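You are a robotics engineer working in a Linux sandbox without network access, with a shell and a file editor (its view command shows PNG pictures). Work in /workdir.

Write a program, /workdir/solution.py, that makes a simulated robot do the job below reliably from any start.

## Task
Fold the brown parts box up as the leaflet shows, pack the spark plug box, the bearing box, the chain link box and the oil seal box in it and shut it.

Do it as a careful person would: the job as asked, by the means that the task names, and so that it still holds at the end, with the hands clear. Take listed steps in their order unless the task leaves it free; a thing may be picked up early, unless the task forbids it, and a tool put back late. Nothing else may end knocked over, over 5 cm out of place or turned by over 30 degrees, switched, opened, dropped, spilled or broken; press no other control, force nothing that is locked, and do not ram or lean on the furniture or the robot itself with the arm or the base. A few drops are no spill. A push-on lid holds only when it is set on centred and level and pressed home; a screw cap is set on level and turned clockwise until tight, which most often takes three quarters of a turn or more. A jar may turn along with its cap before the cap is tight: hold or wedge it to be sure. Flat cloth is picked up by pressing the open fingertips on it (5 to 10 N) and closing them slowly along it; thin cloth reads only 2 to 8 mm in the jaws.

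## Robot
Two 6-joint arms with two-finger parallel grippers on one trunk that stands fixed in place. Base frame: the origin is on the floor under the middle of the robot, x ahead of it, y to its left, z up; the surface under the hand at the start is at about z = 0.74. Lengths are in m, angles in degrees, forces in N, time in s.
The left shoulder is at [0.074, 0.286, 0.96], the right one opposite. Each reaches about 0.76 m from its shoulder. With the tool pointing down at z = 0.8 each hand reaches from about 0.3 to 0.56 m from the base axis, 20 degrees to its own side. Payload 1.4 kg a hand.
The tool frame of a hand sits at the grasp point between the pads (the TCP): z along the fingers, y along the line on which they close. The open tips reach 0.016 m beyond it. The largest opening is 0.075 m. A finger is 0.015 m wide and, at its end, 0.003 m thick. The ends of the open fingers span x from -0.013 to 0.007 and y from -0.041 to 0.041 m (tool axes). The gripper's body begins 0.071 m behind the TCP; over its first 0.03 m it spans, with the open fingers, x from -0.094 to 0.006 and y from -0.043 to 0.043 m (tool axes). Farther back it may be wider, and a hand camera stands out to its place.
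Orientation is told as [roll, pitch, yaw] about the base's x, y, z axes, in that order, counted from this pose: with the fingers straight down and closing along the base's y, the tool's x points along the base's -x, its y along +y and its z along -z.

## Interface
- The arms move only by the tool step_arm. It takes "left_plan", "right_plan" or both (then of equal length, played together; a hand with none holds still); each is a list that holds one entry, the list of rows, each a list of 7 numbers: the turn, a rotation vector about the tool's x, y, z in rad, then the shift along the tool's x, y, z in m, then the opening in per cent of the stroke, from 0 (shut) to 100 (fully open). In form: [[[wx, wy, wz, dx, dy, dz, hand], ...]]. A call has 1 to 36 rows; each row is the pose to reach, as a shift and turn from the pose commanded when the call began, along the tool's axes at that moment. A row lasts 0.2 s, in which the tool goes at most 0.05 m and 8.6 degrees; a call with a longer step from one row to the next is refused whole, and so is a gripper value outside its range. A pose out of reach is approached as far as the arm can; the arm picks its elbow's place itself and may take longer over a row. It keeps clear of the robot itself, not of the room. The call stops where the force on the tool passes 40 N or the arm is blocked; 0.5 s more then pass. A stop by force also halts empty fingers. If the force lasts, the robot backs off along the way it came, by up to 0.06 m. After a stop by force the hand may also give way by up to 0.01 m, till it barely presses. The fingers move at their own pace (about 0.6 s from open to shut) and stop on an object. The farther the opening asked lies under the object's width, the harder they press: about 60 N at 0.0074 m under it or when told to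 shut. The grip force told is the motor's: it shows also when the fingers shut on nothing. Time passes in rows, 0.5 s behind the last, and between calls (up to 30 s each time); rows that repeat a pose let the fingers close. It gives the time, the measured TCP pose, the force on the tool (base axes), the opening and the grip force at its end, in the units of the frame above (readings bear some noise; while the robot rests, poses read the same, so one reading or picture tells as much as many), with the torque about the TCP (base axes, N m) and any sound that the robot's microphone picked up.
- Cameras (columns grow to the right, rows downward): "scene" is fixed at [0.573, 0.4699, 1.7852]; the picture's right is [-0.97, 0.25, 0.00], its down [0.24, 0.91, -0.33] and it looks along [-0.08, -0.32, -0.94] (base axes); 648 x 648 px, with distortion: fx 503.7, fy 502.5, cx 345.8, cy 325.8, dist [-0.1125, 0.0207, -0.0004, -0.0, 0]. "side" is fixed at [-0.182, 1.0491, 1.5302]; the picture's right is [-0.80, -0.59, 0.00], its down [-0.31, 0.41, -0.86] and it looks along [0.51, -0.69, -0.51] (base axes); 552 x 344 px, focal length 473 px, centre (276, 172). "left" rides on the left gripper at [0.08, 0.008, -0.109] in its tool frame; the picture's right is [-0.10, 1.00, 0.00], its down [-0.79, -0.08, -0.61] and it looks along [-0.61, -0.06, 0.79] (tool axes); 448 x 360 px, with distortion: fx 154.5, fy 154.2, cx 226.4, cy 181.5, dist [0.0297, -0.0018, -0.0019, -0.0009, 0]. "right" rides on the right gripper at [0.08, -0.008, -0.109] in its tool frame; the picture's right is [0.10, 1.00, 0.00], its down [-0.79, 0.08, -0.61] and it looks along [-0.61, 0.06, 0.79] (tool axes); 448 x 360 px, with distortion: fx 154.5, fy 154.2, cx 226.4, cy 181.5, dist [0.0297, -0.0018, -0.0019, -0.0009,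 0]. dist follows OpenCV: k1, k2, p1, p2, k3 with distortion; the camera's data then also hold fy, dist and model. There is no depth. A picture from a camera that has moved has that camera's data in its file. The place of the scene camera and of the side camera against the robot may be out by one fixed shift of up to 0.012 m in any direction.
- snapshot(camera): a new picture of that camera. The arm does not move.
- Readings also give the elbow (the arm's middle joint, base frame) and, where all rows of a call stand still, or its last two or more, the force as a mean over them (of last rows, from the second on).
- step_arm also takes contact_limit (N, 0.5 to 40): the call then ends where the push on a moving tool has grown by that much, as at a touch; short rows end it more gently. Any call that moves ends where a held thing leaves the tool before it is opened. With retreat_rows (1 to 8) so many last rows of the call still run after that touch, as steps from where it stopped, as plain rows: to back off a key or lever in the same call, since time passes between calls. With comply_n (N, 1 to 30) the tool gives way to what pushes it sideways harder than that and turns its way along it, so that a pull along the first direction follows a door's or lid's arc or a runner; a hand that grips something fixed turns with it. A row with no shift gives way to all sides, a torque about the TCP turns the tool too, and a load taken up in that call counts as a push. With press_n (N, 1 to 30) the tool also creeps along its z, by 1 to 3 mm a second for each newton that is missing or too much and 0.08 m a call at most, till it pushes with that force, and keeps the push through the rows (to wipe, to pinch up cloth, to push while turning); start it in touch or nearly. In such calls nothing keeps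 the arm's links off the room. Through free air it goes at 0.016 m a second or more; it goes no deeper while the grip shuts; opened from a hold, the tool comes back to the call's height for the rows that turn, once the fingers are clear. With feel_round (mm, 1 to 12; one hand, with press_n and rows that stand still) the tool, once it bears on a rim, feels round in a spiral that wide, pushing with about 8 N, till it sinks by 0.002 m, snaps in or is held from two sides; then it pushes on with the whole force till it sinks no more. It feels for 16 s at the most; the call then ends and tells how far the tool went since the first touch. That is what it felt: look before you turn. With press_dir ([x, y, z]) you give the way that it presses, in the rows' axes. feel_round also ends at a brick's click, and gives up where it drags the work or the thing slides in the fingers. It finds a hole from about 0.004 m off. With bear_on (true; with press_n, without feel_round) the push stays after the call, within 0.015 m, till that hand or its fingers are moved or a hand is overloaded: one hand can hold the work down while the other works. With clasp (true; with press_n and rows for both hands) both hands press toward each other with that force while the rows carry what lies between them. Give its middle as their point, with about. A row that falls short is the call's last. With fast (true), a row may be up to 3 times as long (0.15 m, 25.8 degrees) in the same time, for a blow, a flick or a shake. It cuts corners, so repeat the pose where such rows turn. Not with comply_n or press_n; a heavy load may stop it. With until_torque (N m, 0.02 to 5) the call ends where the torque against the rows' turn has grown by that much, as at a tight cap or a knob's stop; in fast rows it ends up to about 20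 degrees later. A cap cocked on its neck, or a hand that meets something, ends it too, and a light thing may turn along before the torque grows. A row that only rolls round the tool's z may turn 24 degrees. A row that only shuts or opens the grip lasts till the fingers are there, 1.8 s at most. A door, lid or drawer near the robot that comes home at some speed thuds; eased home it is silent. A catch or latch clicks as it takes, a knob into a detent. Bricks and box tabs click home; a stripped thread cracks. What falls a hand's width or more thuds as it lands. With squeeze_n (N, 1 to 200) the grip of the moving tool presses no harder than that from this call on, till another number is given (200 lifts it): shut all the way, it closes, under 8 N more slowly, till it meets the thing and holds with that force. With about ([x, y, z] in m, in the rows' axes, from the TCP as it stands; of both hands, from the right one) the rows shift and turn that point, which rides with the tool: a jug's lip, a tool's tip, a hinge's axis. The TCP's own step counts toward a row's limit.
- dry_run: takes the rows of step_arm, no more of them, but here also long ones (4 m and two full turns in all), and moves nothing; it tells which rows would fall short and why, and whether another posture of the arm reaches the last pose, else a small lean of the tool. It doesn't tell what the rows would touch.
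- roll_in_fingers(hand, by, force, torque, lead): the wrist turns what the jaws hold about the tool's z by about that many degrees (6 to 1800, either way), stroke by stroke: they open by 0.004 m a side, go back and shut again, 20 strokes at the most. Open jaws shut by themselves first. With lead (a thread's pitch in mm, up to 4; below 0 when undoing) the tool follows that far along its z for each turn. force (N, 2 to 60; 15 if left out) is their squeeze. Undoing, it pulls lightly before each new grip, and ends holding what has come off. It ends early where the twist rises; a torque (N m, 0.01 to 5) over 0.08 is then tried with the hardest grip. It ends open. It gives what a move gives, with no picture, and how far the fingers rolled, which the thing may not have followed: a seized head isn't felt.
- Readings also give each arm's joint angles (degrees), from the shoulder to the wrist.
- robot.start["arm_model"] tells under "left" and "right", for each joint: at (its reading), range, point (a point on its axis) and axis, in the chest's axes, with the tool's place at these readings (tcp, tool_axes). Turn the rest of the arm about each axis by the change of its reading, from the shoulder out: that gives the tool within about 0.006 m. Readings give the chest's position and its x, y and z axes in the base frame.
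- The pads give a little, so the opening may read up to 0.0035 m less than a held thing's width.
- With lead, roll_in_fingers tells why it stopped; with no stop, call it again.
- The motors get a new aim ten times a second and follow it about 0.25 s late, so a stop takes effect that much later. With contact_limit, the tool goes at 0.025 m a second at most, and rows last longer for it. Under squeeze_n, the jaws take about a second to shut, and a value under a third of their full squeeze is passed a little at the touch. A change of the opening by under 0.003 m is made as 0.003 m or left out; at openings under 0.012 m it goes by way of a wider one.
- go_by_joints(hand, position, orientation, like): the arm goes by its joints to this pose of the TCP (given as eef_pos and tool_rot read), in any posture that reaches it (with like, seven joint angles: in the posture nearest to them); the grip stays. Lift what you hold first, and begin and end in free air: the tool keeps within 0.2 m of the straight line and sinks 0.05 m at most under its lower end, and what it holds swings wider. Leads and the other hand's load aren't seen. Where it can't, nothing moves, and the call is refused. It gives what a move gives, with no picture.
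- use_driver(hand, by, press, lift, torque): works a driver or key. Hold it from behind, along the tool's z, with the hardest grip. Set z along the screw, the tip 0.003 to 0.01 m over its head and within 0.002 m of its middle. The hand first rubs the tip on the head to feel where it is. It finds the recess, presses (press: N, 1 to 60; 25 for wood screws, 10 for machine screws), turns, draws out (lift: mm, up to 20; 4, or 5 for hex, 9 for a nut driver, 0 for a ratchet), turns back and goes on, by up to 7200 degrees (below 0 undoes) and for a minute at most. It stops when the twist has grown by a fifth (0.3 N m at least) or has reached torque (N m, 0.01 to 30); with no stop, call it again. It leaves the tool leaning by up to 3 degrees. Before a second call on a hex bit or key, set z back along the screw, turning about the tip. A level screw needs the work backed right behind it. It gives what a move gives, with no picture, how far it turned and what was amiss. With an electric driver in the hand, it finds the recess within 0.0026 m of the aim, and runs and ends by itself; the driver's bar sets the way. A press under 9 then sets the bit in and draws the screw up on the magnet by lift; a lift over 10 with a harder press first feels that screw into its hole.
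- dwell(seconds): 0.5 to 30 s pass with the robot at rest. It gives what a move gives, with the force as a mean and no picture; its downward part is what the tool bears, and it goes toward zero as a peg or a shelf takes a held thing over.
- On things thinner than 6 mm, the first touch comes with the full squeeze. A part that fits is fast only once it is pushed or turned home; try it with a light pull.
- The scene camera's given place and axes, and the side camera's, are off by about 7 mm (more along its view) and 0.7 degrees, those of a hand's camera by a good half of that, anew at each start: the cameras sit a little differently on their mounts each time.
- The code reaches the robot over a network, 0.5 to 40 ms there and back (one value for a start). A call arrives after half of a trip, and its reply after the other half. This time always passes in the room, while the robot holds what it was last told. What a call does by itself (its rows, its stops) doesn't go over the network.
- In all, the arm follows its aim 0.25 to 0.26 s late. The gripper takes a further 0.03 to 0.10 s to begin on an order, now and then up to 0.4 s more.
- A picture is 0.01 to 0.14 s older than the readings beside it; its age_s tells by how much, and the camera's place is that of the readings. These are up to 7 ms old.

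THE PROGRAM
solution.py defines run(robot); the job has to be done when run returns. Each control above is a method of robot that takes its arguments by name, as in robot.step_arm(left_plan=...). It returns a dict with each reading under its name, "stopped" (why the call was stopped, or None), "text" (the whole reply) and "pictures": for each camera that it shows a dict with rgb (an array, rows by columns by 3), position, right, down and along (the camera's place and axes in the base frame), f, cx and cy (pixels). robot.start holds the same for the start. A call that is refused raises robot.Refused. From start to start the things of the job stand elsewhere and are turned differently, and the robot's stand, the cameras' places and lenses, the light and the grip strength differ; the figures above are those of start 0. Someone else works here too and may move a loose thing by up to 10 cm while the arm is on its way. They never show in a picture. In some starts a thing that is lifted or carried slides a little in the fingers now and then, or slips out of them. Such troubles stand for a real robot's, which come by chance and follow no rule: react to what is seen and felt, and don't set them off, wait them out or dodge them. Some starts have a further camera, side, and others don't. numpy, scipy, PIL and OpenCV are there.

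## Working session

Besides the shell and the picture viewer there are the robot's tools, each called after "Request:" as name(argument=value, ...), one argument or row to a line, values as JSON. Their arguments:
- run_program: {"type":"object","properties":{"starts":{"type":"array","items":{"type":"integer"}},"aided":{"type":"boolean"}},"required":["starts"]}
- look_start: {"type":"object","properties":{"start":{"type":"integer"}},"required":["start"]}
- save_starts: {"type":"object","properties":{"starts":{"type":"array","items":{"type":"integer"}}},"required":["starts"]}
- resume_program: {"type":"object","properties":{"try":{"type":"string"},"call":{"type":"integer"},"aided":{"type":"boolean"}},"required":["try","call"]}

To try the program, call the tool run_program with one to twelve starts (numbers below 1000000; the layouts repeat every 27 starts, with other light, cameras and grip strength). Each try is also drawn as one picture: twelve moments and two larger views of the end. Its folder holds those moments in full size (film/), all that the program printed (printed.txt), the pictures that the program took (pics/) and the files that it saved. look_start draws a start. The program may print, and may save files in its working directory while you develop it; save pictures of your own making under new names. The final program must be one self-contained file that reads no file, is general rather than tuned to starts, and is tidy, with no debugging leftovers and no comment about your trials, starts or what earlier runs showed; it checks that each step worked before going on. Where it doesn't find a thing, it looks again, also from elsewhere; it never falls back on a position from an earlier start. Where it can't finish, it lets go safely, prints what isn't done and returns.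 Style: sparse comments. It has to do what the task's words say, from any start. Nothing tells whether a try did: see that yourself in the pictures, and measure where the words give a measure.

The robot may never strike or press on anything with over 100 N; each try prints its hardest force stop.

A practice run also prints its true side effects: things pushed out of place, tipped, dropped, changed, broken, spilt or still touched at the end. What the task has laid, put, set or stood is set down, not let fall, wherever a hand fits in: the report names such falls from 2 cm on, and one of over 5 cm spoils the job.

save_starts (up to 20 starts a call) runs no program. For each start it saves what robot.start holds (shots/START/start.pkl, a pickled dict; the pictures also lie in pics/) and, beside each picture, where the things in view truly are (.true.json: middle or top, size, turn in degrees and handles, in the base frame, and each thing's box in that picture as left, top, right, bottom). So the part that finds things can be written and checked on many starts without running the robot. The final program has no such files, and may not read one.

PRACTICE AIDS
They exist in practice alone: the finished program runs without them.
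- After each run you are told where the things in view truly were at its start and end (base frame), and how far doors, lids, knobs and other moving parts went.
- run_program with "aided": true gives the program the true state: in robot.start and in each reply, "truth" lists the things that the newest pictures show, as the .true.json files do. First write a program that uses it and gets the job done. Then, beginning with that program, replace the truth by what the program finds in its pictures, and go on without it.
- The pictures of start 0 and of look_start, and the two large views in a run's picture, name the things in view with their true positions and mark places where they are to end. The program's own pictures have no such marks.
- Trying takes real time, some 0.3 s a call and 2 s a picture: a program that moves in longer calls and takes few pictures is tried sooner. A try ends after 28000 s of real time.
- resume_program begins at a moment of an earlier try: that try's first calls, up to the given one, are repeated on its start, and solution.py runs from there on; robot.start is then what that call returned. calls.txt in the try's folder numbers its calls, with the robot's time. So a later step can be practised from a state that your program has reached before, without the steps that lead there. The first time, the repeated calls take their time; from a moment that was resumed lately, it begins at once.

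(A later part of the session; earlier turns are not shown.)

Request:
run_program(
  starts=[2,12,23],
  aided=true,
)

```text
start 2: the program ran to its end; ended at 495 s after 270 calls; force stops 0; side effects: none; picture: runs/061_start2/film.png
truly, at the start (base frame, m): brown parts box middle [0.522, 0.152, 0.741], turned 30.0 degrees; spark plug box middle [0.427, -0.219, 0.76], turned -25.0 degrees; brown parts box inside top [0.521, 0.153, 0.743], turned 30.0 degrees; bearing box middle [0.504, -0.255, 0.758], turned -25.0 degrees; chain link box middle [0.477, -0.114, 0.758], turned -25.0 degrees; oil seal box middle [0.554, -0.15, 0.757], turned -25.0 degrees; brown parts box left back ear middle [0.367, 0.174, 0.741], turned to 0.0 degrees (shut 90.0, open 0.0); brown parts box left side middle [0.416, 0.09, 0.741], turned to 0.0 degrees (shut 90.0, open 0.0); order board middle [0.493, -0.185, 0.744], turned -25.0 degrees; brown parts box left lid wing middle [0.329, 0.262, 0.741], turned to 0.0 degrees (shut 90.0, open 0.0); brown parts box left front ear middle [0.465, 0.006, 0.741], turned to -0.0 degrees (shut 90.0, open 0.0); brown parts box back wall middle [0.473, 0.236, 0.741], turned to -0.0 degrees (shut 90.0, open 0.0); brown parts box lid middle [0.426, 0.315, 0.741], turned to 0.0 degrees (shut 90.0, open 0.0); brown parts box front wall middle [0.57, 0.068, 0.741], turned to -0.0 degrees (shut 90.0, open 0.0); brown parts box wall top middle [0.585, 0.043, 0.741], turned to -0.0 degrees (shut 90.0, open 0.0); brown parts box inner wall middle [0.599, 0.018, 0.741], turned to -0.0 degrees (shut 90.0, open 0.0)
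truly, at the end (base frame, m): brown parts box middle [0.491, 0.111, 0.742], turned -97.0 degrees; spark plug box middle [0.414, -0.24, 0.76], turned -17.0 degrees; brown parts box inside top [0.492, 0.111, 0.743], turned -97.0 degrees; bearing box middle [0.495, -0.265, 0.758], turned -17.0 degrees; chain link box middle [0.449, -0.129, 0.758], turned -17.0 degrees; oil seal box middle [0.53, -0.154, 0.757], turned -17.0 degrees; brown parts box left front ear middle [0.428, 0.191, 0.771], turned to 82.6 degrees (shut 90.0, open 0.0); brown parts box inner wall middle [0.383, 0.125, 0.784], turned to 71.7 degrees (shut 90.0, open 0.0); brown parts box wall top middle [0.37, 0.127, 0.761], turned to 36.9 degrees (shut 90.0, open 0.0); brown parts box front wall middle [0.395, 0.123, 0.75], turned to 18.9 degrees (shut 90.0, open 0.0); order board middle [0.474, -0.198, 0.744], turned -17.0 degrees; brown parts box left side middle [0.503, 0.211, 0.767], turned to 81.5 degrees (shut 90.0, open 0.0); brown parts box right front ear middle [0.41, 0.048, 0.772], turned to 82.2 degrees (shut 90.0, open 0.0); brown parts box left back ear middle [0.597, 0.214, 0.764], turned to -34.0 degrees (shut 90.0, open 0.0)
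truly, parts that move: brown parts box left back ear turns from 90 (shut) to 0 (open) degrees: 0 at the start, -72.3 to 0 on the way, -34 at the end; brown parts box left side turns from 90 (shut) to 0 (open) degrees: 0 at the start, 0 to 160.4 on the way, 81.5 at the end; brown parts box left lid wing turns from 90 (shut) to 0 (open) degrees: 0 at the start, 0 to 0.2 on the way, 0.2 at the end; brown parts box left front ear turns from 90 (shut) to 0 (open) degrees: -0 at the start, -72.3 to 157 on the way, 82.6 at the end; brown parts box back wall turns from 90 (shut) to 0 (open) degrees: -0 at the start, -1.2 to 4.2 on the way, 0 at the end; brown parts box lid turns from 90 (shut) to 0 (open) degrees: 0 at the start, 0 to 0 on the way, -0 at the end; brown parts box front wall turns from 90 (shut) to 0 (open) degrees: -0 at the start, -0.1 to 97.6 on the way, 18.9 at the end; brown parts box wall top turns from 90 (shut) to 0 (open) degrees: -0 at the start, -0 to 70.6 on the way, 36.9 at the end
lock the front wall: the front wall's tabs aren't home
lock the front wall: the front wall's tabs aren't home

start 12: the program ran to its end; ended at 400 s after 211 calls; force stops 1, the hardest at 40 N; side effects: none; picture: runs/061_start12/film.png
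truly, at the start (base frame, m): brown parts box middle [0.408, 0.23, 0.741], turned -157.0 degrees; spark plug box middle [0.458, -0.211, 0.76], turned 156.0 degrees; brown parts box inside top [0.408, 0.229, 0.743], turned -157.0 degrees; bearing box middle [0.38, -0.176, 0.758], turned 156.0 degrees; chain link box middle [0.411, -0.317, 0.758], turned 156.0 degrees; oil seal box middle [0.333, -0.282, 0.757], turned 156.0 degrees; brown parts box right back ear middle [0.333, 0.094, 0.741], turned to 0.0 degrees (shut 90.0, open 0.0); brown parts box right lid wing middle [0.38, 0.01, 0.741], turned to 0.0 degrees (shut 90.0, open 0.0); order board middle [0.393, -0.246, 0.744], turned 156.0 degrees; brown parts box right side middle [0.295, 0.183, 0.741], turned to 0.0 degrees (shut 90.0, open 0.0); brown parts box back wall middle [0.446, 0.141, 0.741], turned to -0.0 degrees (shut 90.0, open 0.0); brown parts box lid middle [0.481, 0.056, 0.741], turned to 0.0 degrees (shut 90.0, open 0.0); brown parts box right front ear middle [0.257, 0.272, 0.741], turned to -0.0 degrees (shut 90.0, open 0.0); brown parts box lid flap middle [0.515, -0.025, 0.741], turned to 0.0 degrees (shut 90.0, open 0.0); brown parts box front wall middle [0.37, 0.32, 0.741], turned to -0.0 degrees (shut 90.0, open 0.0); brown parts box left lid wing middle [0.585, 0.096, 0.741], turned to 0.0 degrees (shut 90.0, open 0.0)
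truly, at the end (base frame, m): brown parts box middle [0.494, 0.085, 0.742], turned -93.0 degrees; spark plug box middle [0.458, -0.211, 0.76], turned 156.0 degrees; brown parts box inside top [0.496, 0.085, 0.743], turned -93.0 degrees; bearing box middle [0.38, -0.176, 0.758], turned 156.0 degrees; chain link box middle [0.411, -0.317, 0.758], turned 156.0 degrees; oil seal box middle [0.333, -0.282, 0.757], turned 156.0 degrees; order board middle [0.393, -0.246, 0.744], turned 156.0 degrees; brown parts box left front ear middle [0.425, 0.16, 0.772], turned to 81.7 degrees (shut 90.0, open 0.0); brown parts box inner wall middle [0.382, 0.09, 0.782], turned to 70.8 degrees (shut 90.0, open 0.0); brown parts box wall top middle [0.371, 0.09, 0.758], turned to 34.3 degrees (shut 90.0, open 0.0); brown parts box left side middle [0.499, 0.186, 0.767], turned to 79.9 degrees (shut 90.0, open 0.0); brown parts box front wall middle [0.398, 0.089, 0.749], turned to 15.8 degrees (shut 90.0, open 0.0); brown parts box right front ear middle [0.418, 0.016, 0.772], turned to 80.5 degrees (shut 90.0, open 0.0); brown parts box left back ear middle [0.593, 0.193, 0.764], turned to -25.1 degrees (shut 90.0, open 0.0)
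truly, parts that move: brown parts box right back ear turns from 90 (shut) to 0 (open) degrees: 0 at the start, -70 to 0.3 on the way, -27.7 at the end; brown parts box right lid wing turns from 90 (shut) to 0 (open) degrees: 0 at the start, 0 to 1.3 on the way, 1.3 at the end; brown parts box right side turns from 90 (shut) to 0 (open) degrees: 0 at the start, 0 to 159.7 on the way, 79.9 at the end; brown parts box back wall turns from 90 (shut) to 0 (open) degrees: -0 at the start, -1.7 to 3.5 on the way, 0 at the end; brown parts box lid turns from 90 (shut) to 0 (open) degrees: 0 at the start, 0 to 0 on the way, -0 at the end; brown parts box right front ear turns from 90 (shut) to 0 (open) degrees: -0 at the start, -70 to 156.7 on the way, 80.5 at the end; brown parts box lid flap turns from 90 (shut) to 0 (open) degrees: 0 at the start, 0 to 0 on the way, 0 at the end; brown parts box front wall turns from 90 (shut) to 0 (open) degrees: -0 at the start, -0 to 91.5 on the way, 15.8 at the end
lock the front wall: the front wall's tabs aren't home
lock the front wall: the arm stopped: stopped in row 1 (left hand): the force on the tool passed its limit at 40 N (the readings are from after the stop); the commanded pose is now the measured one

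start 23: the program ran to its end; ended at 376 s after 195 calls; force stops 0; side effects: none; picture: runs/061_start23/film.png
truly, at the start (base frame, m): brown parts box middle [0.458, 0.084, 0.741], turned -102.0 degrees; spark plug box middle [0.504, -0.324, 0.76], turned 45.0 degrees; brown parts box inside top [0.46, 0.084, 0.743], turned -102.0 degrees; bearing box middle [0.564, -0.264, 0.758], turned 45.0 degrees; chain link box middle [0.422, -0.242, 0.758], turned 45.0 degrees; oil seal box middle [0.482, -0.182, 0.757], turned 45.0 degrees; brown parts box right front ear middle [0.338, -0.015, 0.741], turned to -0.0 degrees (shut 90.0, open 0.0); brown parts box inner wall middle [0.307, 0.116, 0.741], turned to -0.0 degrees (shut 90.0, open 0.0); brown parts box wall top middle [0.335, 0.11, 0.741], turned to -0.0 degrees (shut 90.0, open 0.0); brown parts box front wall middle [0.363, 0.104, 0.741], turned to -0.0 degrees (shut 90.0, open 0.0); brown parts box right side middle [0.434, -0.035, 0.741], turned to 0.0 degrees (shut 90.0, open 0.0); brown parts box left front ear middle [0.388, 0.224, 0.741], turned to -0.0 degrees (shut 90.0, open 0.0); brown parts box right back ear middle [0.528, -0.055, 0.741], turned to 0.0 degrees (shut 90.0, open 0.0); brown parts box left side middle [0.483, 0.204, 0.741], turned to 0.0 degrees (shut 90.0, open 0.0); brown parts box back wall middle [0.554, 0.064, 0.741], turned to -0.0 degrees (shut 90.0, open 0.0); order board middle [0.495, -0.251, 0.744], turned 45.0 degrees
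truly, at the end (base frame, m): brown parts box middle [0.473, 0.056, 0.742], turned -93.0 degrees; spark plug box middle [0.504, -0.324, 0.76], turned 45.0 degrees; brown parts box inside top [0.475, 0.056, 0.743], turned -93.0 degrees; bearing box middle [0.564, -0.264, 0.758], turned 45.0 degrees; chain link box middle [0.422, -0.242, 0.758], turned 45.0 degrees; oil seal box middle [0.482, -0.182, 0.757], turned 45.0 degrees; brown parts box left front ear middle [0.405, 0.132, 0.772], turned to 81.8 degrees (shut 90.0, open 0.0); order board middle [0.495, -0.251, 0.744], turned 45.0 degrees; brown parts box inner wall middle [0.356, 0.063, 0.775], turned to 73.0 degrees (shut 90.0, open 0.0); brown parts box left side middle [0.479, 0.157, 0.767], turned to 80.0 degrees (shut 90.0, open 0.0); brown parts box wall top middle [0.348, 0.063, 0.75], turned to 34.0 degrees (shut 90.0, open 0.0); brown parts box front wall middle [0.376, 0.062, 0.744], turned to 6.6 degrees (shut 90.0, open 0.0); brown parts box right front ear middle [0.397, -0.011, 0.771], turned to 81.7 degrees (shut 90.0, open 0.0); brown parts box right side middle [0.467, -0.044, 0.767], turned to 81.6 degrees (shut 90.0, open 0.0); brown parts box left back ear middle [0.573, 0.164, 0.764], turned to -28.0 degrees (shut 90.0, open 0.0)
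truly, parts that move: brown parts box right front ear turns from 90 (shut) to 0 (open) degrees: -0 at the start, -73.2 to 157.9 on the way, 81.7 at the end; brown parts box inner wall turns from 90 (shut) to 0 (open) degrees: -0 at the start, -0 to 134.2 on the way, 73 at the end; brown parts box wall top turns from 90 (shut) to 0 (open) degrees: -0 at the start, -0 to 71.2 on the way, 34 at the end; brown parts box front wall turns from 90 (shut) to 0 (open) degrees: -0 at the start, -0 to 91.5 on the way, 6.6 at the end; brown parts box right side turns from 90 (shut) to 0 (open) degrees: 0 at the start, 0 to 160.3 on the way, 81.6 at the end; brown parts box left front ear turns from 90 (shut) to 0 (open) degrees: -0 at the start, -66.8 to 158.2 on the way, 81.8 at the end; brown parts box right back ear turns from 90 (shut) to 0 (open) degrees: 0 at the start, -73.1 to 0 on the way, -27 at the end; brown parts box left side turns from 90 (shut) to 0 (open) degrees: 0 at the start, 0 to 158.6 on the way, 80 at the end
lock the front wall: the front wall's tabs aren't home
lock the front wall: the front wall's tabs aren't home
```

```bash
cd /workdir; dev/ll | cut -c1-200
```

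```text
== 061_start12
0 t=0 cpu=1 FIND THE BLANK
 3 first_sight box(418,215,-157) err(-3,18,-0.4) m 49
 4 calibrate box(418,215,-157) err(-3,18,-0.4) m 49
 19 calibrate box(418,215,-157) err(-3,18,-0.4) m 51
  calib [-0.9 -0.2 -0.   1.9 -2.7 -2.5] [ 9. -2. -1.] [-0.3 -0.9  1.6 -2.9 -0.2  2.4] [-6. -2.  0.] box(411,227,-157) err(-1,4,0.4) items 4
19 t=33 cpu=6 LAY THE BLANK READY
   place [460.  76. -90.] 1.9s
 24 stay box(411,227,-157) err(-2,4,0.4) m 33 29 46 [0 0 0] [-2  1 -1]
 28 drag box(444,140,-127) err(1,6,0.2) m 30 32 34 [-1  1 -1] [ 0 -1 -1]
   place [460.  76. -90.] 1.4s
 33 stay box(443,140,-127) err(1,5,0.1) m 41 37 34 [-1  0  0] [2 0 0]
 37 drag box(463,85,-100) err(3,4,0.6) m 41 26 31 [-1  0 -1] [ 2 -1  1]
 40 calibrate box(463,85,-100) err(3,5,0.5) m 65
   no sight 69 1
 71 calibrate box(463,85,-100) err(3,5,0.5) m 65
  calib [-0.6  0.3  0.7  1.3 -2.5 -2.6] [7. 6. 2.] [ 1.5 -0.5  3.6 -5.6  0.5  4.3] [-3. -9.  9.] box(455,91,-101) err(-1,-5,0.5) items 4
71 t=118 cpu=22 FOLD THE RIGHT SIDE
   place [460.  92. -90.] 1.3s
 76 stay box(454,91,-101) err(-1,-5,0.4) m 38 24 28 [0 0 0] [2 0 2]
 80 drag box(458,92,-96) err(-2,-4,1.0) m 34 23 30 [ 0 -1  0] [1 1 1]
 84 stay box(457,91,-97) err(-1,-5,0.3) m 43 32 [1 1 1]
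 90 fold_side box(457,91,-97) err(-1,-5,0.3) Rs=15/17 m 36 22 [2 0 2]
 95 fold_side box(458,90,-97) err(-1,-5,0.2) Rs=82/82 Rfe=-35/-35 Rbe=-35/-35 m 52 47 [0 1 3]
95 t=158 cpu=27 FOLD THE LEFT SIDE
 99 stay box(458,92,-97) err(-2,-5,-0.0) Rs=83/82 Rfe=-35/-35 Rbe=-35/-35 m 40 41 [ 1 -1  1]
 105 fold_side box(458,91,-97) err(-1,-4,0.1) Ls=14/12 Rs=83/82 Rfe=-35/-35 Rbe=-35/-35 m 42 25 [1 0 2]
 110 fold_side box(458,92,-97) err(-2,-5,0.1) Ls=83/82 Lfe=-35/-34 Lbe=-34/-34 Rs=83/82 Rfe=-36/-35 Rbe=-36/-35 m 65 55 [ 1 -1  3]
110 t=188 cpu=31 FOLD THE LEFT FRONT EAR
 114 stay box(458,92,-97) err(-2,-4,0.1) Ls=83/82 Lfe=-34/-34 Lbe=-34 Rs=83/82 Rfe=-36/-35 Rbe=-37/-35 m 68 60 [ 0 -1  3]
 120 fold_ear box(458,92,-97) err(-2,-5,0.3) Ls=83/81 Lfe=85/82 Lbe=-34 Rs=83/82 Rfe=-36/-35 Rbe=-37/-35 m 48 46 [ 0 -2 -1]
120 t=206 cpu=32 FOLD THE RIGHT FRONT EAR
 124 stay box(458,92,-97) err(-1,-5,0.3) Ls=83/81 Lfe=84/82 Lbe=-35/-33 Rs=83/82 Rfe=-36/-35 Rbe=-37 m 53 75 [1 4 4]
 130 fold_ear box(458,91,-97) err(-0,-5,0.4) Ls=84/81 Lfe=84/82 Lbe=-35/-33 Rs=82/82 Rfe=80/80 Rbe=-37 m 35 53 [1 3 0]
130 t=226 cpu=34 LOCK THE FRONT WALL
 134 stay box(459,93,-97) err(-2,-5,0.1) Ls=84/81 Lfe=84/82 Lbe=-35 Rs=82/82 Rfe=81/80 Rbe=-37/-35 m 79 45 [0 3 0]
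 141 tip_over box(477,105,-97) err(-2,-4,0.6) front=9/7 Ls=83/80 Lfe=84/81 Lbe=-33 Rs=82/82 Rfe=80/80 Rbe=-36/-35 m 76 51 [-1  4 -1]
 145 stay box(477,103,-97) err(1,-4,1.3) front=9/7 Ls=82/80 Lfe=83/81 Lbe=-34/-32 Rs=83/82 Rfe=81/80 Rbe=-37 m 47 48 [0 7 1]
 163 roll_front box(483,102,-93) err(-1,-5,0.6) front=52/52 top=69/36 inner=22/71 Ls=82/81 Lfe=83/82 Lbe=-33/-31 Rs=83/82 Rfe=81/81 Rbe=-37/-35 m 43 48 [-1  2  2]
!! lock the front wall: the front wall's tabs aren't home
163 t=287 cpu=38 LOCK THE FRONT WALL
 170 inspect box(484,103,-93) err(-2,-4,0.6) front=51/52 top=71/36 inner=24/71 Ls=82/81 Lfe=83/82 Lbe=-32/-31 Rs=84 Rfe=81/81 Rbe=-37 m 116
 176 inspect box(484,103,-93) err(-2,-5,0.6) front=51/52 top=71/36 inner=33/71 Ls=82/81 Lfe=87/82 Lbe=-30/-31 Rs=82/82 Rfe=85/81 Rbe=-33/-35 m 114 102 102 [ 1 -2  0] [ 1  3 -1]
176 t=316 cpu=50 LOCK THE FRONT WALL
 180 stay box(484,101,-93) err(1,-4,1.1) front=51/52 top=70/36 inner=33/71 Ls=82/81 Lfe=87/82 Lbe=-31/-31 Rs=83/82 Rfe=85/81 Rbe=-33/-35 m 42 66 [-2  2  2]
   # 195 ['stops so far: 1, the hardest at 40 N', 'stopped in row 1 (left hand): the force on the tool passed its limit at 40 N (the readings are from after the stop); the commanded pose is now the me
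!! lock the front wall: the arm stopped: stopped in row 1 (left hand): the force on the tool passed its limit at 40 N (the readings are from after the stop); the commanded pose is now the measured one
195 t=360 cpu=52 LOCK THE FRONT WALL
   # 196 ['stops so far: 1, the hardest at 40 N'] [array([-8.,  2.,  6.]), array([ 2.,  3., -2.])]
   # 197 ['stops so far: 1, the hardest at 40 N'] [array([-8.,  1.,  5.]), array([ 9.,  6., -1.])]
   # 198 ['stops so far: 1, the hardest at 40 N'] [array([ 1., -0., -4.]), array([ 8.,  5., -0.])]
   # 199 ['stops so far: 1, the hardest at 40 N'] [array([ 3., -0., -2.]), array([ 8.,  6., -0.])]
   # 200 ['stops so far: 1, the hardest at 40 N'] [array([ 6., -1., -2.]), array([3., 0., 1.])]
   # 201 ['stops so far: 1, the hardest at 40 N'] [array([4., 1., 2.]), array([ 3., -1.,  2.])]
 202 inspect box(490,87,-93) err(-2,-4,0.4) front=9/16 top=69/34 inner=-4/71 Ls=82/80 Lfe=81/82 Lbe=-28/-25 Rs=81 Rfe=80/80 Rbe=-28 m 131
   # 203 ['stops so far: 1, the hardest at 40 N'] [array([-9.,  3., -1.]), array([4., 0., 2.])]
   # 205 ['stops so far: 1, the hardest at 40 N'] [array([4., 0., 2.]), array([ 4., -0.,  2.])]
   # 206 ['stops so far: 1, the hardest at 40 N'] [array([4., 1., 1.]), array([-5., -4.,  0.])]
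   # 208 ['stops so far: 1, the hardest at 40 N'] [array([3., 2., 1.]), array([2., 0., 1.])]
 208 inspect box(491,87,-92) err(-2,-3,0.5) front=11/16 top=39/34 inner=65/71 Ls=81/80 Lfe=83/82 Lbe=-25/-25 Lw=-4 Rs=81/80 Rfe=81/80 Rbe=-27/-28 m 104 102 87 [ 0 -3  0] [ 1  4 -2]
   # 209 ['stops so far: 1, the hardest at 40 N'] [array([4., 0., 1.]), array([-0., -2., -4.])]
   # 210 ['stops so far: 1, the hardest at 40 N'] [array([-0., -2.,  2.]), array([ 3., -2.,  1.])]
   # 211 ['stops so far: 1, the hardest at 40 N'] [array([-0.,  2., -3.]), array([ 3., -2.,  2.])]
END 211 t=400 undone ['lock the front wall']
== 061_start2
0 t=0 cpu=2 FIND THE BLANK
 3 first_sight box(545,144,31) err(16,-18,0.5) m 34
 4 calibrate box(545,144,31) err(16,-18,0.5) m 32
 19 calibrate box(545,144,31) err(16,-18,0.5) m 33
  calib [ 0.6 -1.9  2.3 -1.9  1.1 -0.7] [ 3. -2.  0.] [-0.1 -0.5  0.4  0.8  1.5  2. ] [ 3. -0. -4.] box(524,149,30) err(1,-3,-0.0) items 4
19 t=35 cpu=6 LAY THE BLANK READY
   place [ 475.  124. -100.] 2.7s
 24 stay box(524,149,30) err(1,-4,-0.0) m 50 34 26 [0 1 1] [1 1 2]
   lean off 24 right 9
 28 drag box(494,154,16) err(2,-3,-0.6) m 46 29 49 [-1  1 -1] [ 0 -1  1]
   place [ 475.  124. -100.] 2.9s
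 33 stay box(494,154,16) err(2,-3,-0.6) m 51 32 24 [0 1 0] [0 0 1]
 37 drag box(461,144,1) err(3,-2,-0.5) m 47 30 52 [-2  1  1] [ 0 -3  1]
   place [ 475.  124. -100.] 2.8s
 42 stay box(460,144,0) err(2,-2,-0.5) m 54 43 25 [1 1 2] [0 0 1]
 46 drag box(434,138,-20) err(3,-1,-0.3) m 51 31 43 [0 2 1] [-1 -3  1]
   place [ 475.  124. -100.] 2.1s
 51 stay box(434,138,-20) err(2,-1,-0.3) m 52 43 28 [1 0 3] [0 1 0]
 55 drag box(429,122,-43) err(3,-0,-0.0) m 48 29 42 [-1  1  0] [-2 -3  1]
   place [ 475.  124. -100.] 2.2s
 60 stay box(429,121,-43) err(3,-1,0.1) m 49 33 36 [0 0 2] [0 0 1]
 64 drag box(451,119,-80) err(3,2,-0.2) m 42 30 35 [-1  2 -1] [-1 -1  0]
 67 calibrate box(451,120,-80) err(2,1,-0.2) m 70
   no sight 81 -1
 98 calibrate box(451,120,-80) err(2,2,-0.2) m 69
  calib [ 0.9 -0.3 -0.4 -0.7  0.5 -1.1] [-2.  3. -1.] [ 0.2 -0.1  0.3  0.3  1.8  2.5] [ 2. -2. -1.] box(451,119,-80) err(3,1,-0.4) items 4
98 t=162 cpu=40 FOLD THE RIGHT SIDE
   place [ 475.  108. -100.] 1.8s
 103 stay box(451,119,-80) err(4,1,-0.3) m 49 26 30 [-1 -1  1] [0 0 0]
 107 drag box(465,109,-90) err(3,2,-0.6) m 43 27 30 [0 0 0] [ 0 -2  0]
 111 stay box(465,109,-90) err(3,2,-0.6) m 62 31 [1 1 1]
 117 fold_side box(465,109,-90) err(3,2,-0.7) Rs=15/16 m 58 24 [1 0 1]
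 122 fold_side box(465,109,-90) err(3,2,-0.8) Rs=82/81 Rfe=-35/-31 Rbe=-33/-32 m 79 46 [0 1 2]
122 t=202 cpu=46 FOLD THE LEFT SIDE
 126 stay box(465,109,-90) err(3,2,-0.8) Rs=83/81 Rfe=-34/-31 Rbe=-33/-32 m 53 33 [ 0 -1  2]
 132 fold_side box(466,110,-90) err(3,2,-0.9) Ls=15/14 Rs=83/81 Rfe=-34/-31 Rbe=-33/-32 m 37 24 [1 0 1]
 137 fold_side box(466,112,-90) err(1,1,-0.9) Ls=83/82 Lfe=-35/-35 Lbe=-34/-36 Rs=82/81 Rfe=-34/-31 Rbe=-33/-32 m 84 44 [0 0 1]
137 t=231 cpu=49 FOLD THE LEFT FRONT EAR
 141 stay box(467,111,-90) err(2,1,-0.9) Ls=82/82 Lfe=-36/-35 Lbe=-34 Rs=82/81 Rfe=-34/-31 Rbe=-34/-32 m 89 53 [-2 -1  3]
 147 fold_ear box(468,113,-90) err(2,2,-0.8) Ls=83/82 Lfe=83/81 Lbe=-35 Rs=81/81 Rfe=-34/-31 Rbe=-34/-32 m 71 48 [-1  0  0]
147 t=250 cpu=50 FOLD THE RIGHT FRONT EAR
 151 stay box(468,112,-90) err(3,2,-0.7) Ls=83/82 Lfe=83/81 Lbe=-36/-36 Rs=82/81 Rfe=-33/-31 Rbe=-33 m 66 85 [-2  0  4]
 157 fold_ear box(468,111,-90) err(4,2,-0.6) Ls=84/82 Lfe=83/81 Lbe=-36/-36 Rs=82/81 Rfe=83/82 Rbe=-33 m 63 64 [-1  0  0]
157 t=269 cpu=52 LOCK THE FRONT WALL
 161 stay box(468,113,-90) err(2,2,-0.9) Ls=84/82 Lfe=83/81 Lbe=-36 Rs=82/81 Rfe=83/82 Rbe=-33/-31 m 95 48 [-2  2  1]
   lean off 165 right 10
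 168 tip_over box(476,119,-91) err(2,1,-0.7) front=21/18 Ls=84/81 Lfe=83/80 Lbe=-36 Rs=81/81 Rfe=82/82 Rbe=-33/-31 m 91 62 [ 1  3 -1]
 172 stay box(476,117,-90) err(4,1,-0.3) front=21/18 Ls=84/81 Lfe=82/80 Lbe=-36/-35 Rs=82/81 Rfe=82/82 Rbe=-33 m 66 67 [ 0  2 -2]
 190 roll_front box(482,115,-88) err(4,2,-0.5) front=42/52 top=55/37 inner=63/72 Ls=84/82 Lfe=82/81 Lbe=-36/-34 Rs=83/81 Rfe=82/82 Rbe=-33/-30 m 41 61 [-3  1  0]
!! lock the front wall: the front wall's tabs aren't home
190 t=328 cpu=56 LOCK THE FRONT WALL
 197 inspect box(484,117,-88) err(2,4,-1.0) front=46/52 top=48/37 inner=63/72 Ls=82/82 Lfe=82/81 Lbe=-37/-34 Rs=81 Rfe=45/82 Rbe=-33 m 115
 203 inspect box(483,117,-88) err(2,3,-0.9) front=47/52 top=49/37 inner=64/72 Ls=83/82 Lfe=86/81 Lbe=-35/-34 Rs=81/81 Rfe=49/82 Rbe=-29/-30 m 111 92 98 [ 1 -1  1] [-2  3  2]
203 t=356 cpu=68 FOLD THE RIGHT FRONT EAR
 207 stay box(482,116,-88) err(3,2,-0.8) front=49/52 top=48/37 inner=63/72 Ls=83/82 Lfe=86/81 Lbe=-35/-34 Rs=82/81 Rfe=49/82 Rbe=-29 m 70 54 [ 0  0 -1]
 213 fold_ear box(500,115,-82) err(3,1,-0.0) front=50/53 top=48/31 inner=63/59 Ls=83/81 Lfe=86/81 Lbe=-35/-33 Rs=82/80 Rfe=26/82 Rbe=-30 m 65 29 [-2 -1 -1]
213 t=382 cpu=70 FOLD THE RIGHT FRONT EAR
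 217 stay box(499,115,-82) err(3,1,0.1) front=50/53 top=48/31 inner=63/59 Ls=83/81 Lfe=86/81 Lbe=-35/-33 Rs=82/80 Rfe=26/82 Rbe=-30 m 56 21 [0 0 1]
 223 fold_ear box(514,112,-76) err(4,1,0.1) front=51/54 top=48/30 inner=63/58 Ls=83/80 Lfe=86/83 Lbe=-35/-27 Rs=81/79 Rfe=90/82 Rbe=-29 m 61 26 [-1 -1 -1]
223 t=398 cpu=72 LOCK THE FRONT WALL
   place [ 475.  108. -100.] 2.0s
 227 stay box(514,113,-76) err(4,1,-0.1) front=52/54 top=47/30 inner=62/58 Ls=83/80 Lfe=86/83 Lbe=-35 Rs=81/79 Rfe=90/82 Rbe=-29/-25 m 85 39 [-1  1  1]
   lean off 227 right 9
   lean off 228 right 12
 233 shift box(489,117,-99) err(1,2,-0.2) front=52/53 top=47/30 inner=62/58 Ls=82/81 Lfe=86/82 Lbe=-36 Rs=80/79 Rfe=90/82 Rbe=-29/-23 m 91 42 [-4  0  1]
 237 stay box(490,116,-99) err(3,2,-0.1) front=52/53 top=47/30 inner=62/58 Ls=82/81 Lfe=86/82 Lbe=-37/-37 Rs=81/79 Rfe=90/82 Rbe=-28/-23 m 43 77 [ 0  1 -1]
 255 roll_front box(493,107,-98) err(3,2,-0.6) front=8/19 top=65/37 inner=106/72 Ls=83/82 Lfe=86/83 Lbe=-36/-34 Rs=80/78 Rfe=90/82 Rbe=-27/-24 m 39 74 [ 1  2 -1]
!! lock the front wall: the front wall's tabs aren't home
255 t=455 cpu=79 LOCK THE FRONT WALL
 262 inspect box(491,109,-98) err(2,-0,-0.9) front=8/19 top=84/37 inner=44/72 Ls=82/82 Lfe=6/83 Lbe=-35/-34 Rs=79 Rfe=84/82 Rbe=-25 Rw=3 m 109
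 268 inspect box(491,109,-98) err(2,0,-0.7) front=3/19 top=82/37 inner=44/72 Ls=82/82 Lfe=88/83 Lbe=-32/-34 Rs=80/78 Rfe=87/82 Rbe=-22/-24 Rw=3 m 113 84 103 [ 1 -2 -2] [-1  3 -1]
END 270 t=495 undone ['lock the front wall']
== 061_start23
0 t=0 cpu=2 FIND THE BLANK
 3 first_sight box(472,85,-102) err(-4,14,0.4) m 59
 4 calibrate box(472,85,-102) err(-4,14,0.4) m 60
 19 calibrate box(473,85,-102) err(-4,14,0.4) m 59
  calib [ 1.2 -2.1  1.9 -4.7  1.   0.6] [-4.  2. -2.] [-0.1 -0.3  0.1  1.   1.4 -3.7] [ 6. -0. -3.] box(467,81,-102) err(1,9,-0.3) items 4
19 t=36 cpu=7 LAY THE BLANK READY
   place [460.  60. -90.] 1.3s
 24 stay box(466,80,-102) err(2,9,-0.1) m 46 27 26 [ 0 -1  0] [2 3 2]
 28 drag box(467,65,-96) err(3,8,0.1) m 48 24 25 [ 0 -1  0] [ 0 -1  0]
 31 calibrate box(468,65,-96) err(3,8,-0.0) m 68
   no sight 60 1
 62 calibrate box(468,65,-96) err(3,8,-0.0) m 68
  calib [ 1.6 -0.1  1.2 -6.   0.9  0.5] [-5.  3.  9.] [-0.1  0.3 -0.4  0.7  1.7 -3.2] [ 5. -2.  1.] box(468,63,-96) err(5,9,-0.5) items 4
62 t=103 cpu=17 FOLD THE RIGHT SIDE
 66 stay box(468,62,-96) err(6,9,-0.3) m 62 28 [1 1 1]
 72 fold_side box(468,62,-96) err(5,9,-0.3) Rs=17/19 m 56 20 [1 0 1]
 77 fold_side box(469,62,-96) err(5,9,-0.4) Rs=82/82 Rfe=-35/-35 Rbe=-37/-36 m 90 41 [-2  1  2]
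77 t=135 cpu=20 FOLD THE LEFT SIDE
 81 stay box(468,62,-96) err(5,9,-0.4) Rs=82/82 Rfe=-36/-35 Rbe=-37/-36 m 50 33 [ 0 -1  1]
 87 fold_side box(469,63,-96) err(5,10,-0.5) Ls=15/15 Rs=83/82 Rfe=-35/-35 Rbe=-37/-36 m 36 20 [0 0 1]
 92 fold_side box(469,63,-96) err(5,10,-0.3) Ls=83/82 Lfe=-36/-36 Lbe=-34/-36 Rs=83/82 Rfe=-36/-35 Rbe=-37/-36 m 57 52 [-1  0  1]
92 t=164 cpu=23 FOLD THE LEFT FRONT EAR
 96 stay box(469,63,-96) err(5,10,-0.4) Ls=82/82 Lfe=-36/-36 Lbe=-34 Rs=83/82 Rfe=-37/-35 Rbe=-38/-36 m 105 58 [-2  0  1]
 102 fold_ear box(469,64,-96) err(5,9,-0.3) Ls=82/82 Lfe=85/82 Lbe=-34 Rs=83/82 Rfe=-37/-35 Rbe=-38/-36 m 81 50 [1 0 0]
102 t=183 cpu=25 FOLD THE RIGHT FRONT EAR
 106 stay box(470,64,-96) err(5,9,-0.2) Ls=82/82 Lfe=85/82 Lbe=-35/-35 Rs=83/82 Rfe=-37/-35 Rbe=-38 m 90 60 [-3  1  1]
 112 fold_ear box(470,63,-96) err(5,9,-0.4) Ls=83/82 Lfe=84/82 Lbe=-35/-36 Rs=84/82 Rfe=85/82 Rbe=-37 m 76 50 [0 1 0]
112 t=202 cpu=26 LOCK THE FRONT WALL
 116 stay box(469,64,-96) err(4,9,-0.5) Ls=83/82 Lfe=84/82 Lbe=-36 Rs=83/82 Rfe=84/82 Rbe=-37/-35 m 97 30 [2 2 1]
 123 tip_over box(475,73,-96) err(5,9,-1.5) front=20/18 Ls=82/81 Lfe=83/81 Lbe=-36 Rs=82/82 Rfe=83/81 Rbe=-37/-35 m 103 38 [2 3 1]
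 127 stay box(475,72,-96) err(6,9,-1.1) front=19/18 Ls=83/81 Lfe=83/81 Lbe=-36/-34 Rs=83/82 Rfe=82/81 Rbe=-37 m 68 55 [ 0  1 -1]
 145 roll_front box(480,68,-94) err(6,9,-0.8) front=49/52 top=64/37 inner=42/71 Ls=83/81 Lfe=83/82 Lbe=-36/-34 Rs=84/82 Rfe=82/82 Rbe=-37/-35 m 51 53 [0 1 0]
!! lock the front wall: the front wall's tabs aren't home
145 t=262 cpu=30 LOCK THE FRONT WALL
 152 inspect box(480,69,-94) err(5,9,-1.0) front=50/52 top=63/37 inner=40/71 flap=-6 Ls=82/81 Lfe=83/82 Lbe=-35/-34 Rs=82/82 Rfe=82/82 Rbe=-35 m 132
 158 inspect box(480,69,-94) err(5,8,-0.9) front=50/52 top=61/37 inner=47/71 flap=-4 Ls=82/81 Lfe=83/82 Lbe=-33/-34 Rs=82/82 Rfe=90/82 Rbe=-33/-35 m 131 97 85 [-2  0  1] [ 1  3 -2]
158 t=290 cpu=41 LOCK THE FRONT WALL
 162 stay box(480,69,-94) err(6,9,-0.8) front=51/52 top=61/37 inner=46/71 flap=-4 Ls=82/81 Lfe=83/82 Lbe=-34/-34 Rs=83/82 Rfe=90/82 Rbe=-33/-35 m 57 58 [-2  3  0]
   gap 16 call 176
   gap 17 call 177
 180 roll_front box(482,49,-94) err(7,9,-0.9) front=38/7 top=83/34 inner=100/73 flap=-4 Ls=83/80 Lfe=83/82 Lbe=-33/-28 Rs=84/82 Rfe=90/82 Rbe=-32/-27 m 41 53 [ 1  2 -1]
!! lock the front wall: the front wall's tabs aren't home
180 t=337 cpu=44 LOCK THE FRONT WALL
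 187 inspect box(482,50,-94) err(5,9,-1.2) front=89/7 top=89/34 inner=101/73 flap=-4 Ls=80/80 Lfe=82/82 Lbe=-30/-28 Rs=82/82 Rfe=83/82 Rbe=-28 m 100
 193 inspect box(481,50,-94) err(5,8,-1.3) front=2/7 top=70/34 inner=49/73 flap=-3 Ls=81/80 Lfe=83/82 Lbe=-28/-28 Rs=83/82 Rfe=83/82 Rbe=-26/-27 m 124 84 88 [-2 -2  1] [0 4 1]
END 195 t=376 undone ['lock the front wall']
```

```bash
cd /workdir; ls; ls src dev; wc -l src/*; cat src/a_geom.py src/b_card.py
```

```text
dev
pics
runs
shots
solution.py
src
start0
dev:
__pycache__
base.py
bot0.py
build.py
cal0.pkl
cal0.py
cal1.py
cal2.py
cal3.py
exp.py
fing.py
flatfit.py
handview.py
harness.py
l2
lab.py
lay.py
layouts.pkl
ll
mont.py
offs.pkl
prim.py
tmpl.py
view.py
vis.py

src:
__pycache__
a_geom.py
b_card.py
c_arm.py
d_eye.py
e_table.py
f_bench.py
g_place.py
h_fold.py
i_shut.py
j_run.py
      0 src/__pycache__
    110 src/a_geom.py
     68 src/b_card.py
    300 src/c_arm.py
    269 src/d_eye.py
     96 src/e_table.py
    211 src/f_bench.py
    137 src/g_place.py
    189 src/h_fold.py
    186 src/i_shut.py
    101 src/j_run.py
   1667 total
"""Folds the parts box, packs the four small boxes into it and shuts it.

Lengths are in mm, angles in degrees, forces in N. The box frame has its origin on the table
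under the middle of the bottom panel, x toward the right side, y toward the lid and z up.
"""
import itertools
import re
from collections import Counter
from contextlib import suppress

import cv2
import numpy as np
from scipy.optimize import least_squares
from scipy.spatial.transform import Rotation

LEFT, RIGHT = -1, 1
TABLE = 740.0
DOWN = np.diag([-1.0, 1.0, -1.0])
X, Y, Z = np.eye(3)


class Failed(Exception):
    pass


def vec(*a):
    return np.array(a, float)


def norm(v):
    return np.linalg.norm(v, axis=-1)


def unit(v):
    v = np.asarray(v, float)
    return v / (norm(v)[..., None] + 1e-12)


def cross(a, b):
    return a[..., [1, 2, 0]] * b[..., [2, 0, 1]] - a[..., [2, 0, 1]] * b[..., [1, 2, 0]]


def sin(deg):
    return np.sin(np.radians(deg))


def cos(deg):
    return np.cos(np.radians(deg))


def wrap(deg, period=360):
    return (deg + period / 2) % period - period / 2


def rot(axis, deg=1.0):
    return cv2.Rodrigues(np.asarray(axis, float) * np.radians(deg))[0]


def rotvec(R):
    return np.degrees(Rotation.from_matrix(R).as_rotvec())


def pose(R=None, p=(0, 0, 0)):
    T = np.eye(4)
    if R is not None:
        T[:3, :3] = R
    T[:3, 3] = p
    return T


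def flat_pose(x, y, yaw, z=TABLE):
    return pose(rot(Z, yaw), (x, y, z))


def yaw_of(T):
    return np.degrees(np.arctan2(T[1, 0], T[0, 0]))


def inv(T):
    return pose(T[:3, :3].T, -T[:3, :3].T @ T[:3, 3])


def apply(T, p):
    return np.asarray(p, float) @ T[:3, :3].T + T[:3, 3]


def turn_about(axis, point, deg):
    R = rot(axis, deg)
    return pose(R, point - R @ point)


def nudge(x):
    return pose(rot(x[:3]), x[3:6])


def blend(A, B, t):
    R = A[:3, :3] @ rot(rotvec(A[:3, :3].T @ B[:3, :3]), t)
    return pose(R, A[:3, 3] + t * (B[:3, 3] - A[:3, 3]))


def nearest_rotation(M):
    u, _, v = np.linalg.svd(np.array(M, float))
    return u @ v


def facing(fingers, camera):
    """Tool axes with the fingers along one direction and the camera's side toward the other."""
    z = unit(fingers)
    x = unit(camera - np.dot(camera, z) * z)
    return np.array([x, cross(z, x), z]).T
from a_geom import *  # build: drop

THICK = 3.0
MID = THICK / 2


def mirrored(half):
    return half + [(-x, y) for x, y in half[::-1]]


def blank():
    """Per panel: parent, a point of its hinge, the way it lies from there, and its flat outline."""
    panels = {
        "bottom": (None, (0, 0), (0, 0), mirrored([(96.5, -71.6), (96.5, 71.6)])),
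        "front": ("bottom", (0, -71.6), (0, -1), mirrored([(96, -122.7), (96, -71.6)])),
        "top": ("front", (0, -122.7), (0, -1), mirrored([(92, -129.4), (92, -122.7)])),
        "inner": ("top", (0, -129.4), (0, -1), mirrored([(90, -180), (92, -129.4)])),
        "back": ("bottom", (0, 71.6), (0, 1), mirrored([(96, 71.6), (96, 122.7)])),
        "lid": ("back", (0, 122.7), (0, 1), mirrored([(92.5, 122.7), (92.5, 255.1)])),
        "flap": ("lid", (0, 255.1), (0, 1), mirrored([(87, 255.1), (77, 301)])),
    }
    sided = {
        "side": ("bottom", (96.5, 0), (1, 0), [(96.5, -68.2), (148, -68.2), (148, 68.2), (96.5, 68.2)]),
        "front ear": ("side", (122, -68.2), (0, -1), [(100, -129), (135, -129), (145, -112), (145, -68.2), (100, -68.2)]),
        "back ear": ("side", (122, 68.2), (0, 1), [(100, 68.2), (146, 68.2), (146, 110), (136, 127.5), (100, 127.5)]),
        "wing": ("lid", (92.5, 190), (1, 0), [(92.5, 127), (106, 134), (121, 152), (135, 177), (135, 234), (92.5, 250)]),
    }
    for s in (LEFT, RIGHT):
        for name, (parent, at, way, outline) in sided.items():
            panels[name, s] = ((parent, s) if parent in sided else parent, (s * at[0], at[1]),
                               (s * way[0], way[1]), [(s * x, y) for x, y in outline[::s]])
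    return panels


PANELS = blank()
HINGES = [name for name in PANELS if name != "bottom"]


def hinge(name):
    _, at, way, _ = PANELS[name]
    return cross(vec(*way, 0), Z), vec(*at, MID)


def fold(angles):
    """Where each panel lies in the box frame, as a motion from its place in the flat blank."""
    T = {"bottom": np.eye(4)}
    for name in HINGES:
        T[name] = T[PANELS[name][0]] @ turn_about(*hinge(name), angles.get(name, 0.0))
    return T


def on_card(angles, name, x, y, off=0.0):
    """A point of a panel, given in the flat blank, so far off its outer face."""
    return apply(fold(angles)[name], (x, y, -off))


def beyond(outline, points):
    """How far points lie outside a convex outline that runs anticlockwise."""
    corners = np.array(outline, float)
    along = unit(np.roll(corners, -1, 0) - corners)
    normals = np.c_[along[:, 1], -along[:, 0]]
    return (points[..., :2] @ normals.T - (normals * corners).sum(1)).max(-1)


def slab_gap(spheres, T, outline, low, high):
    p = apply(inv(T), spheres[:, :3])
    off = np.maximum(low - p[:, 2], p[:, 2] - high)
    return (np.hypot(beyond(outline, p).clip(0), off.clip(0)) - spheres[:, 3]).min()wc: src/__pycache__: Is a directory
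```

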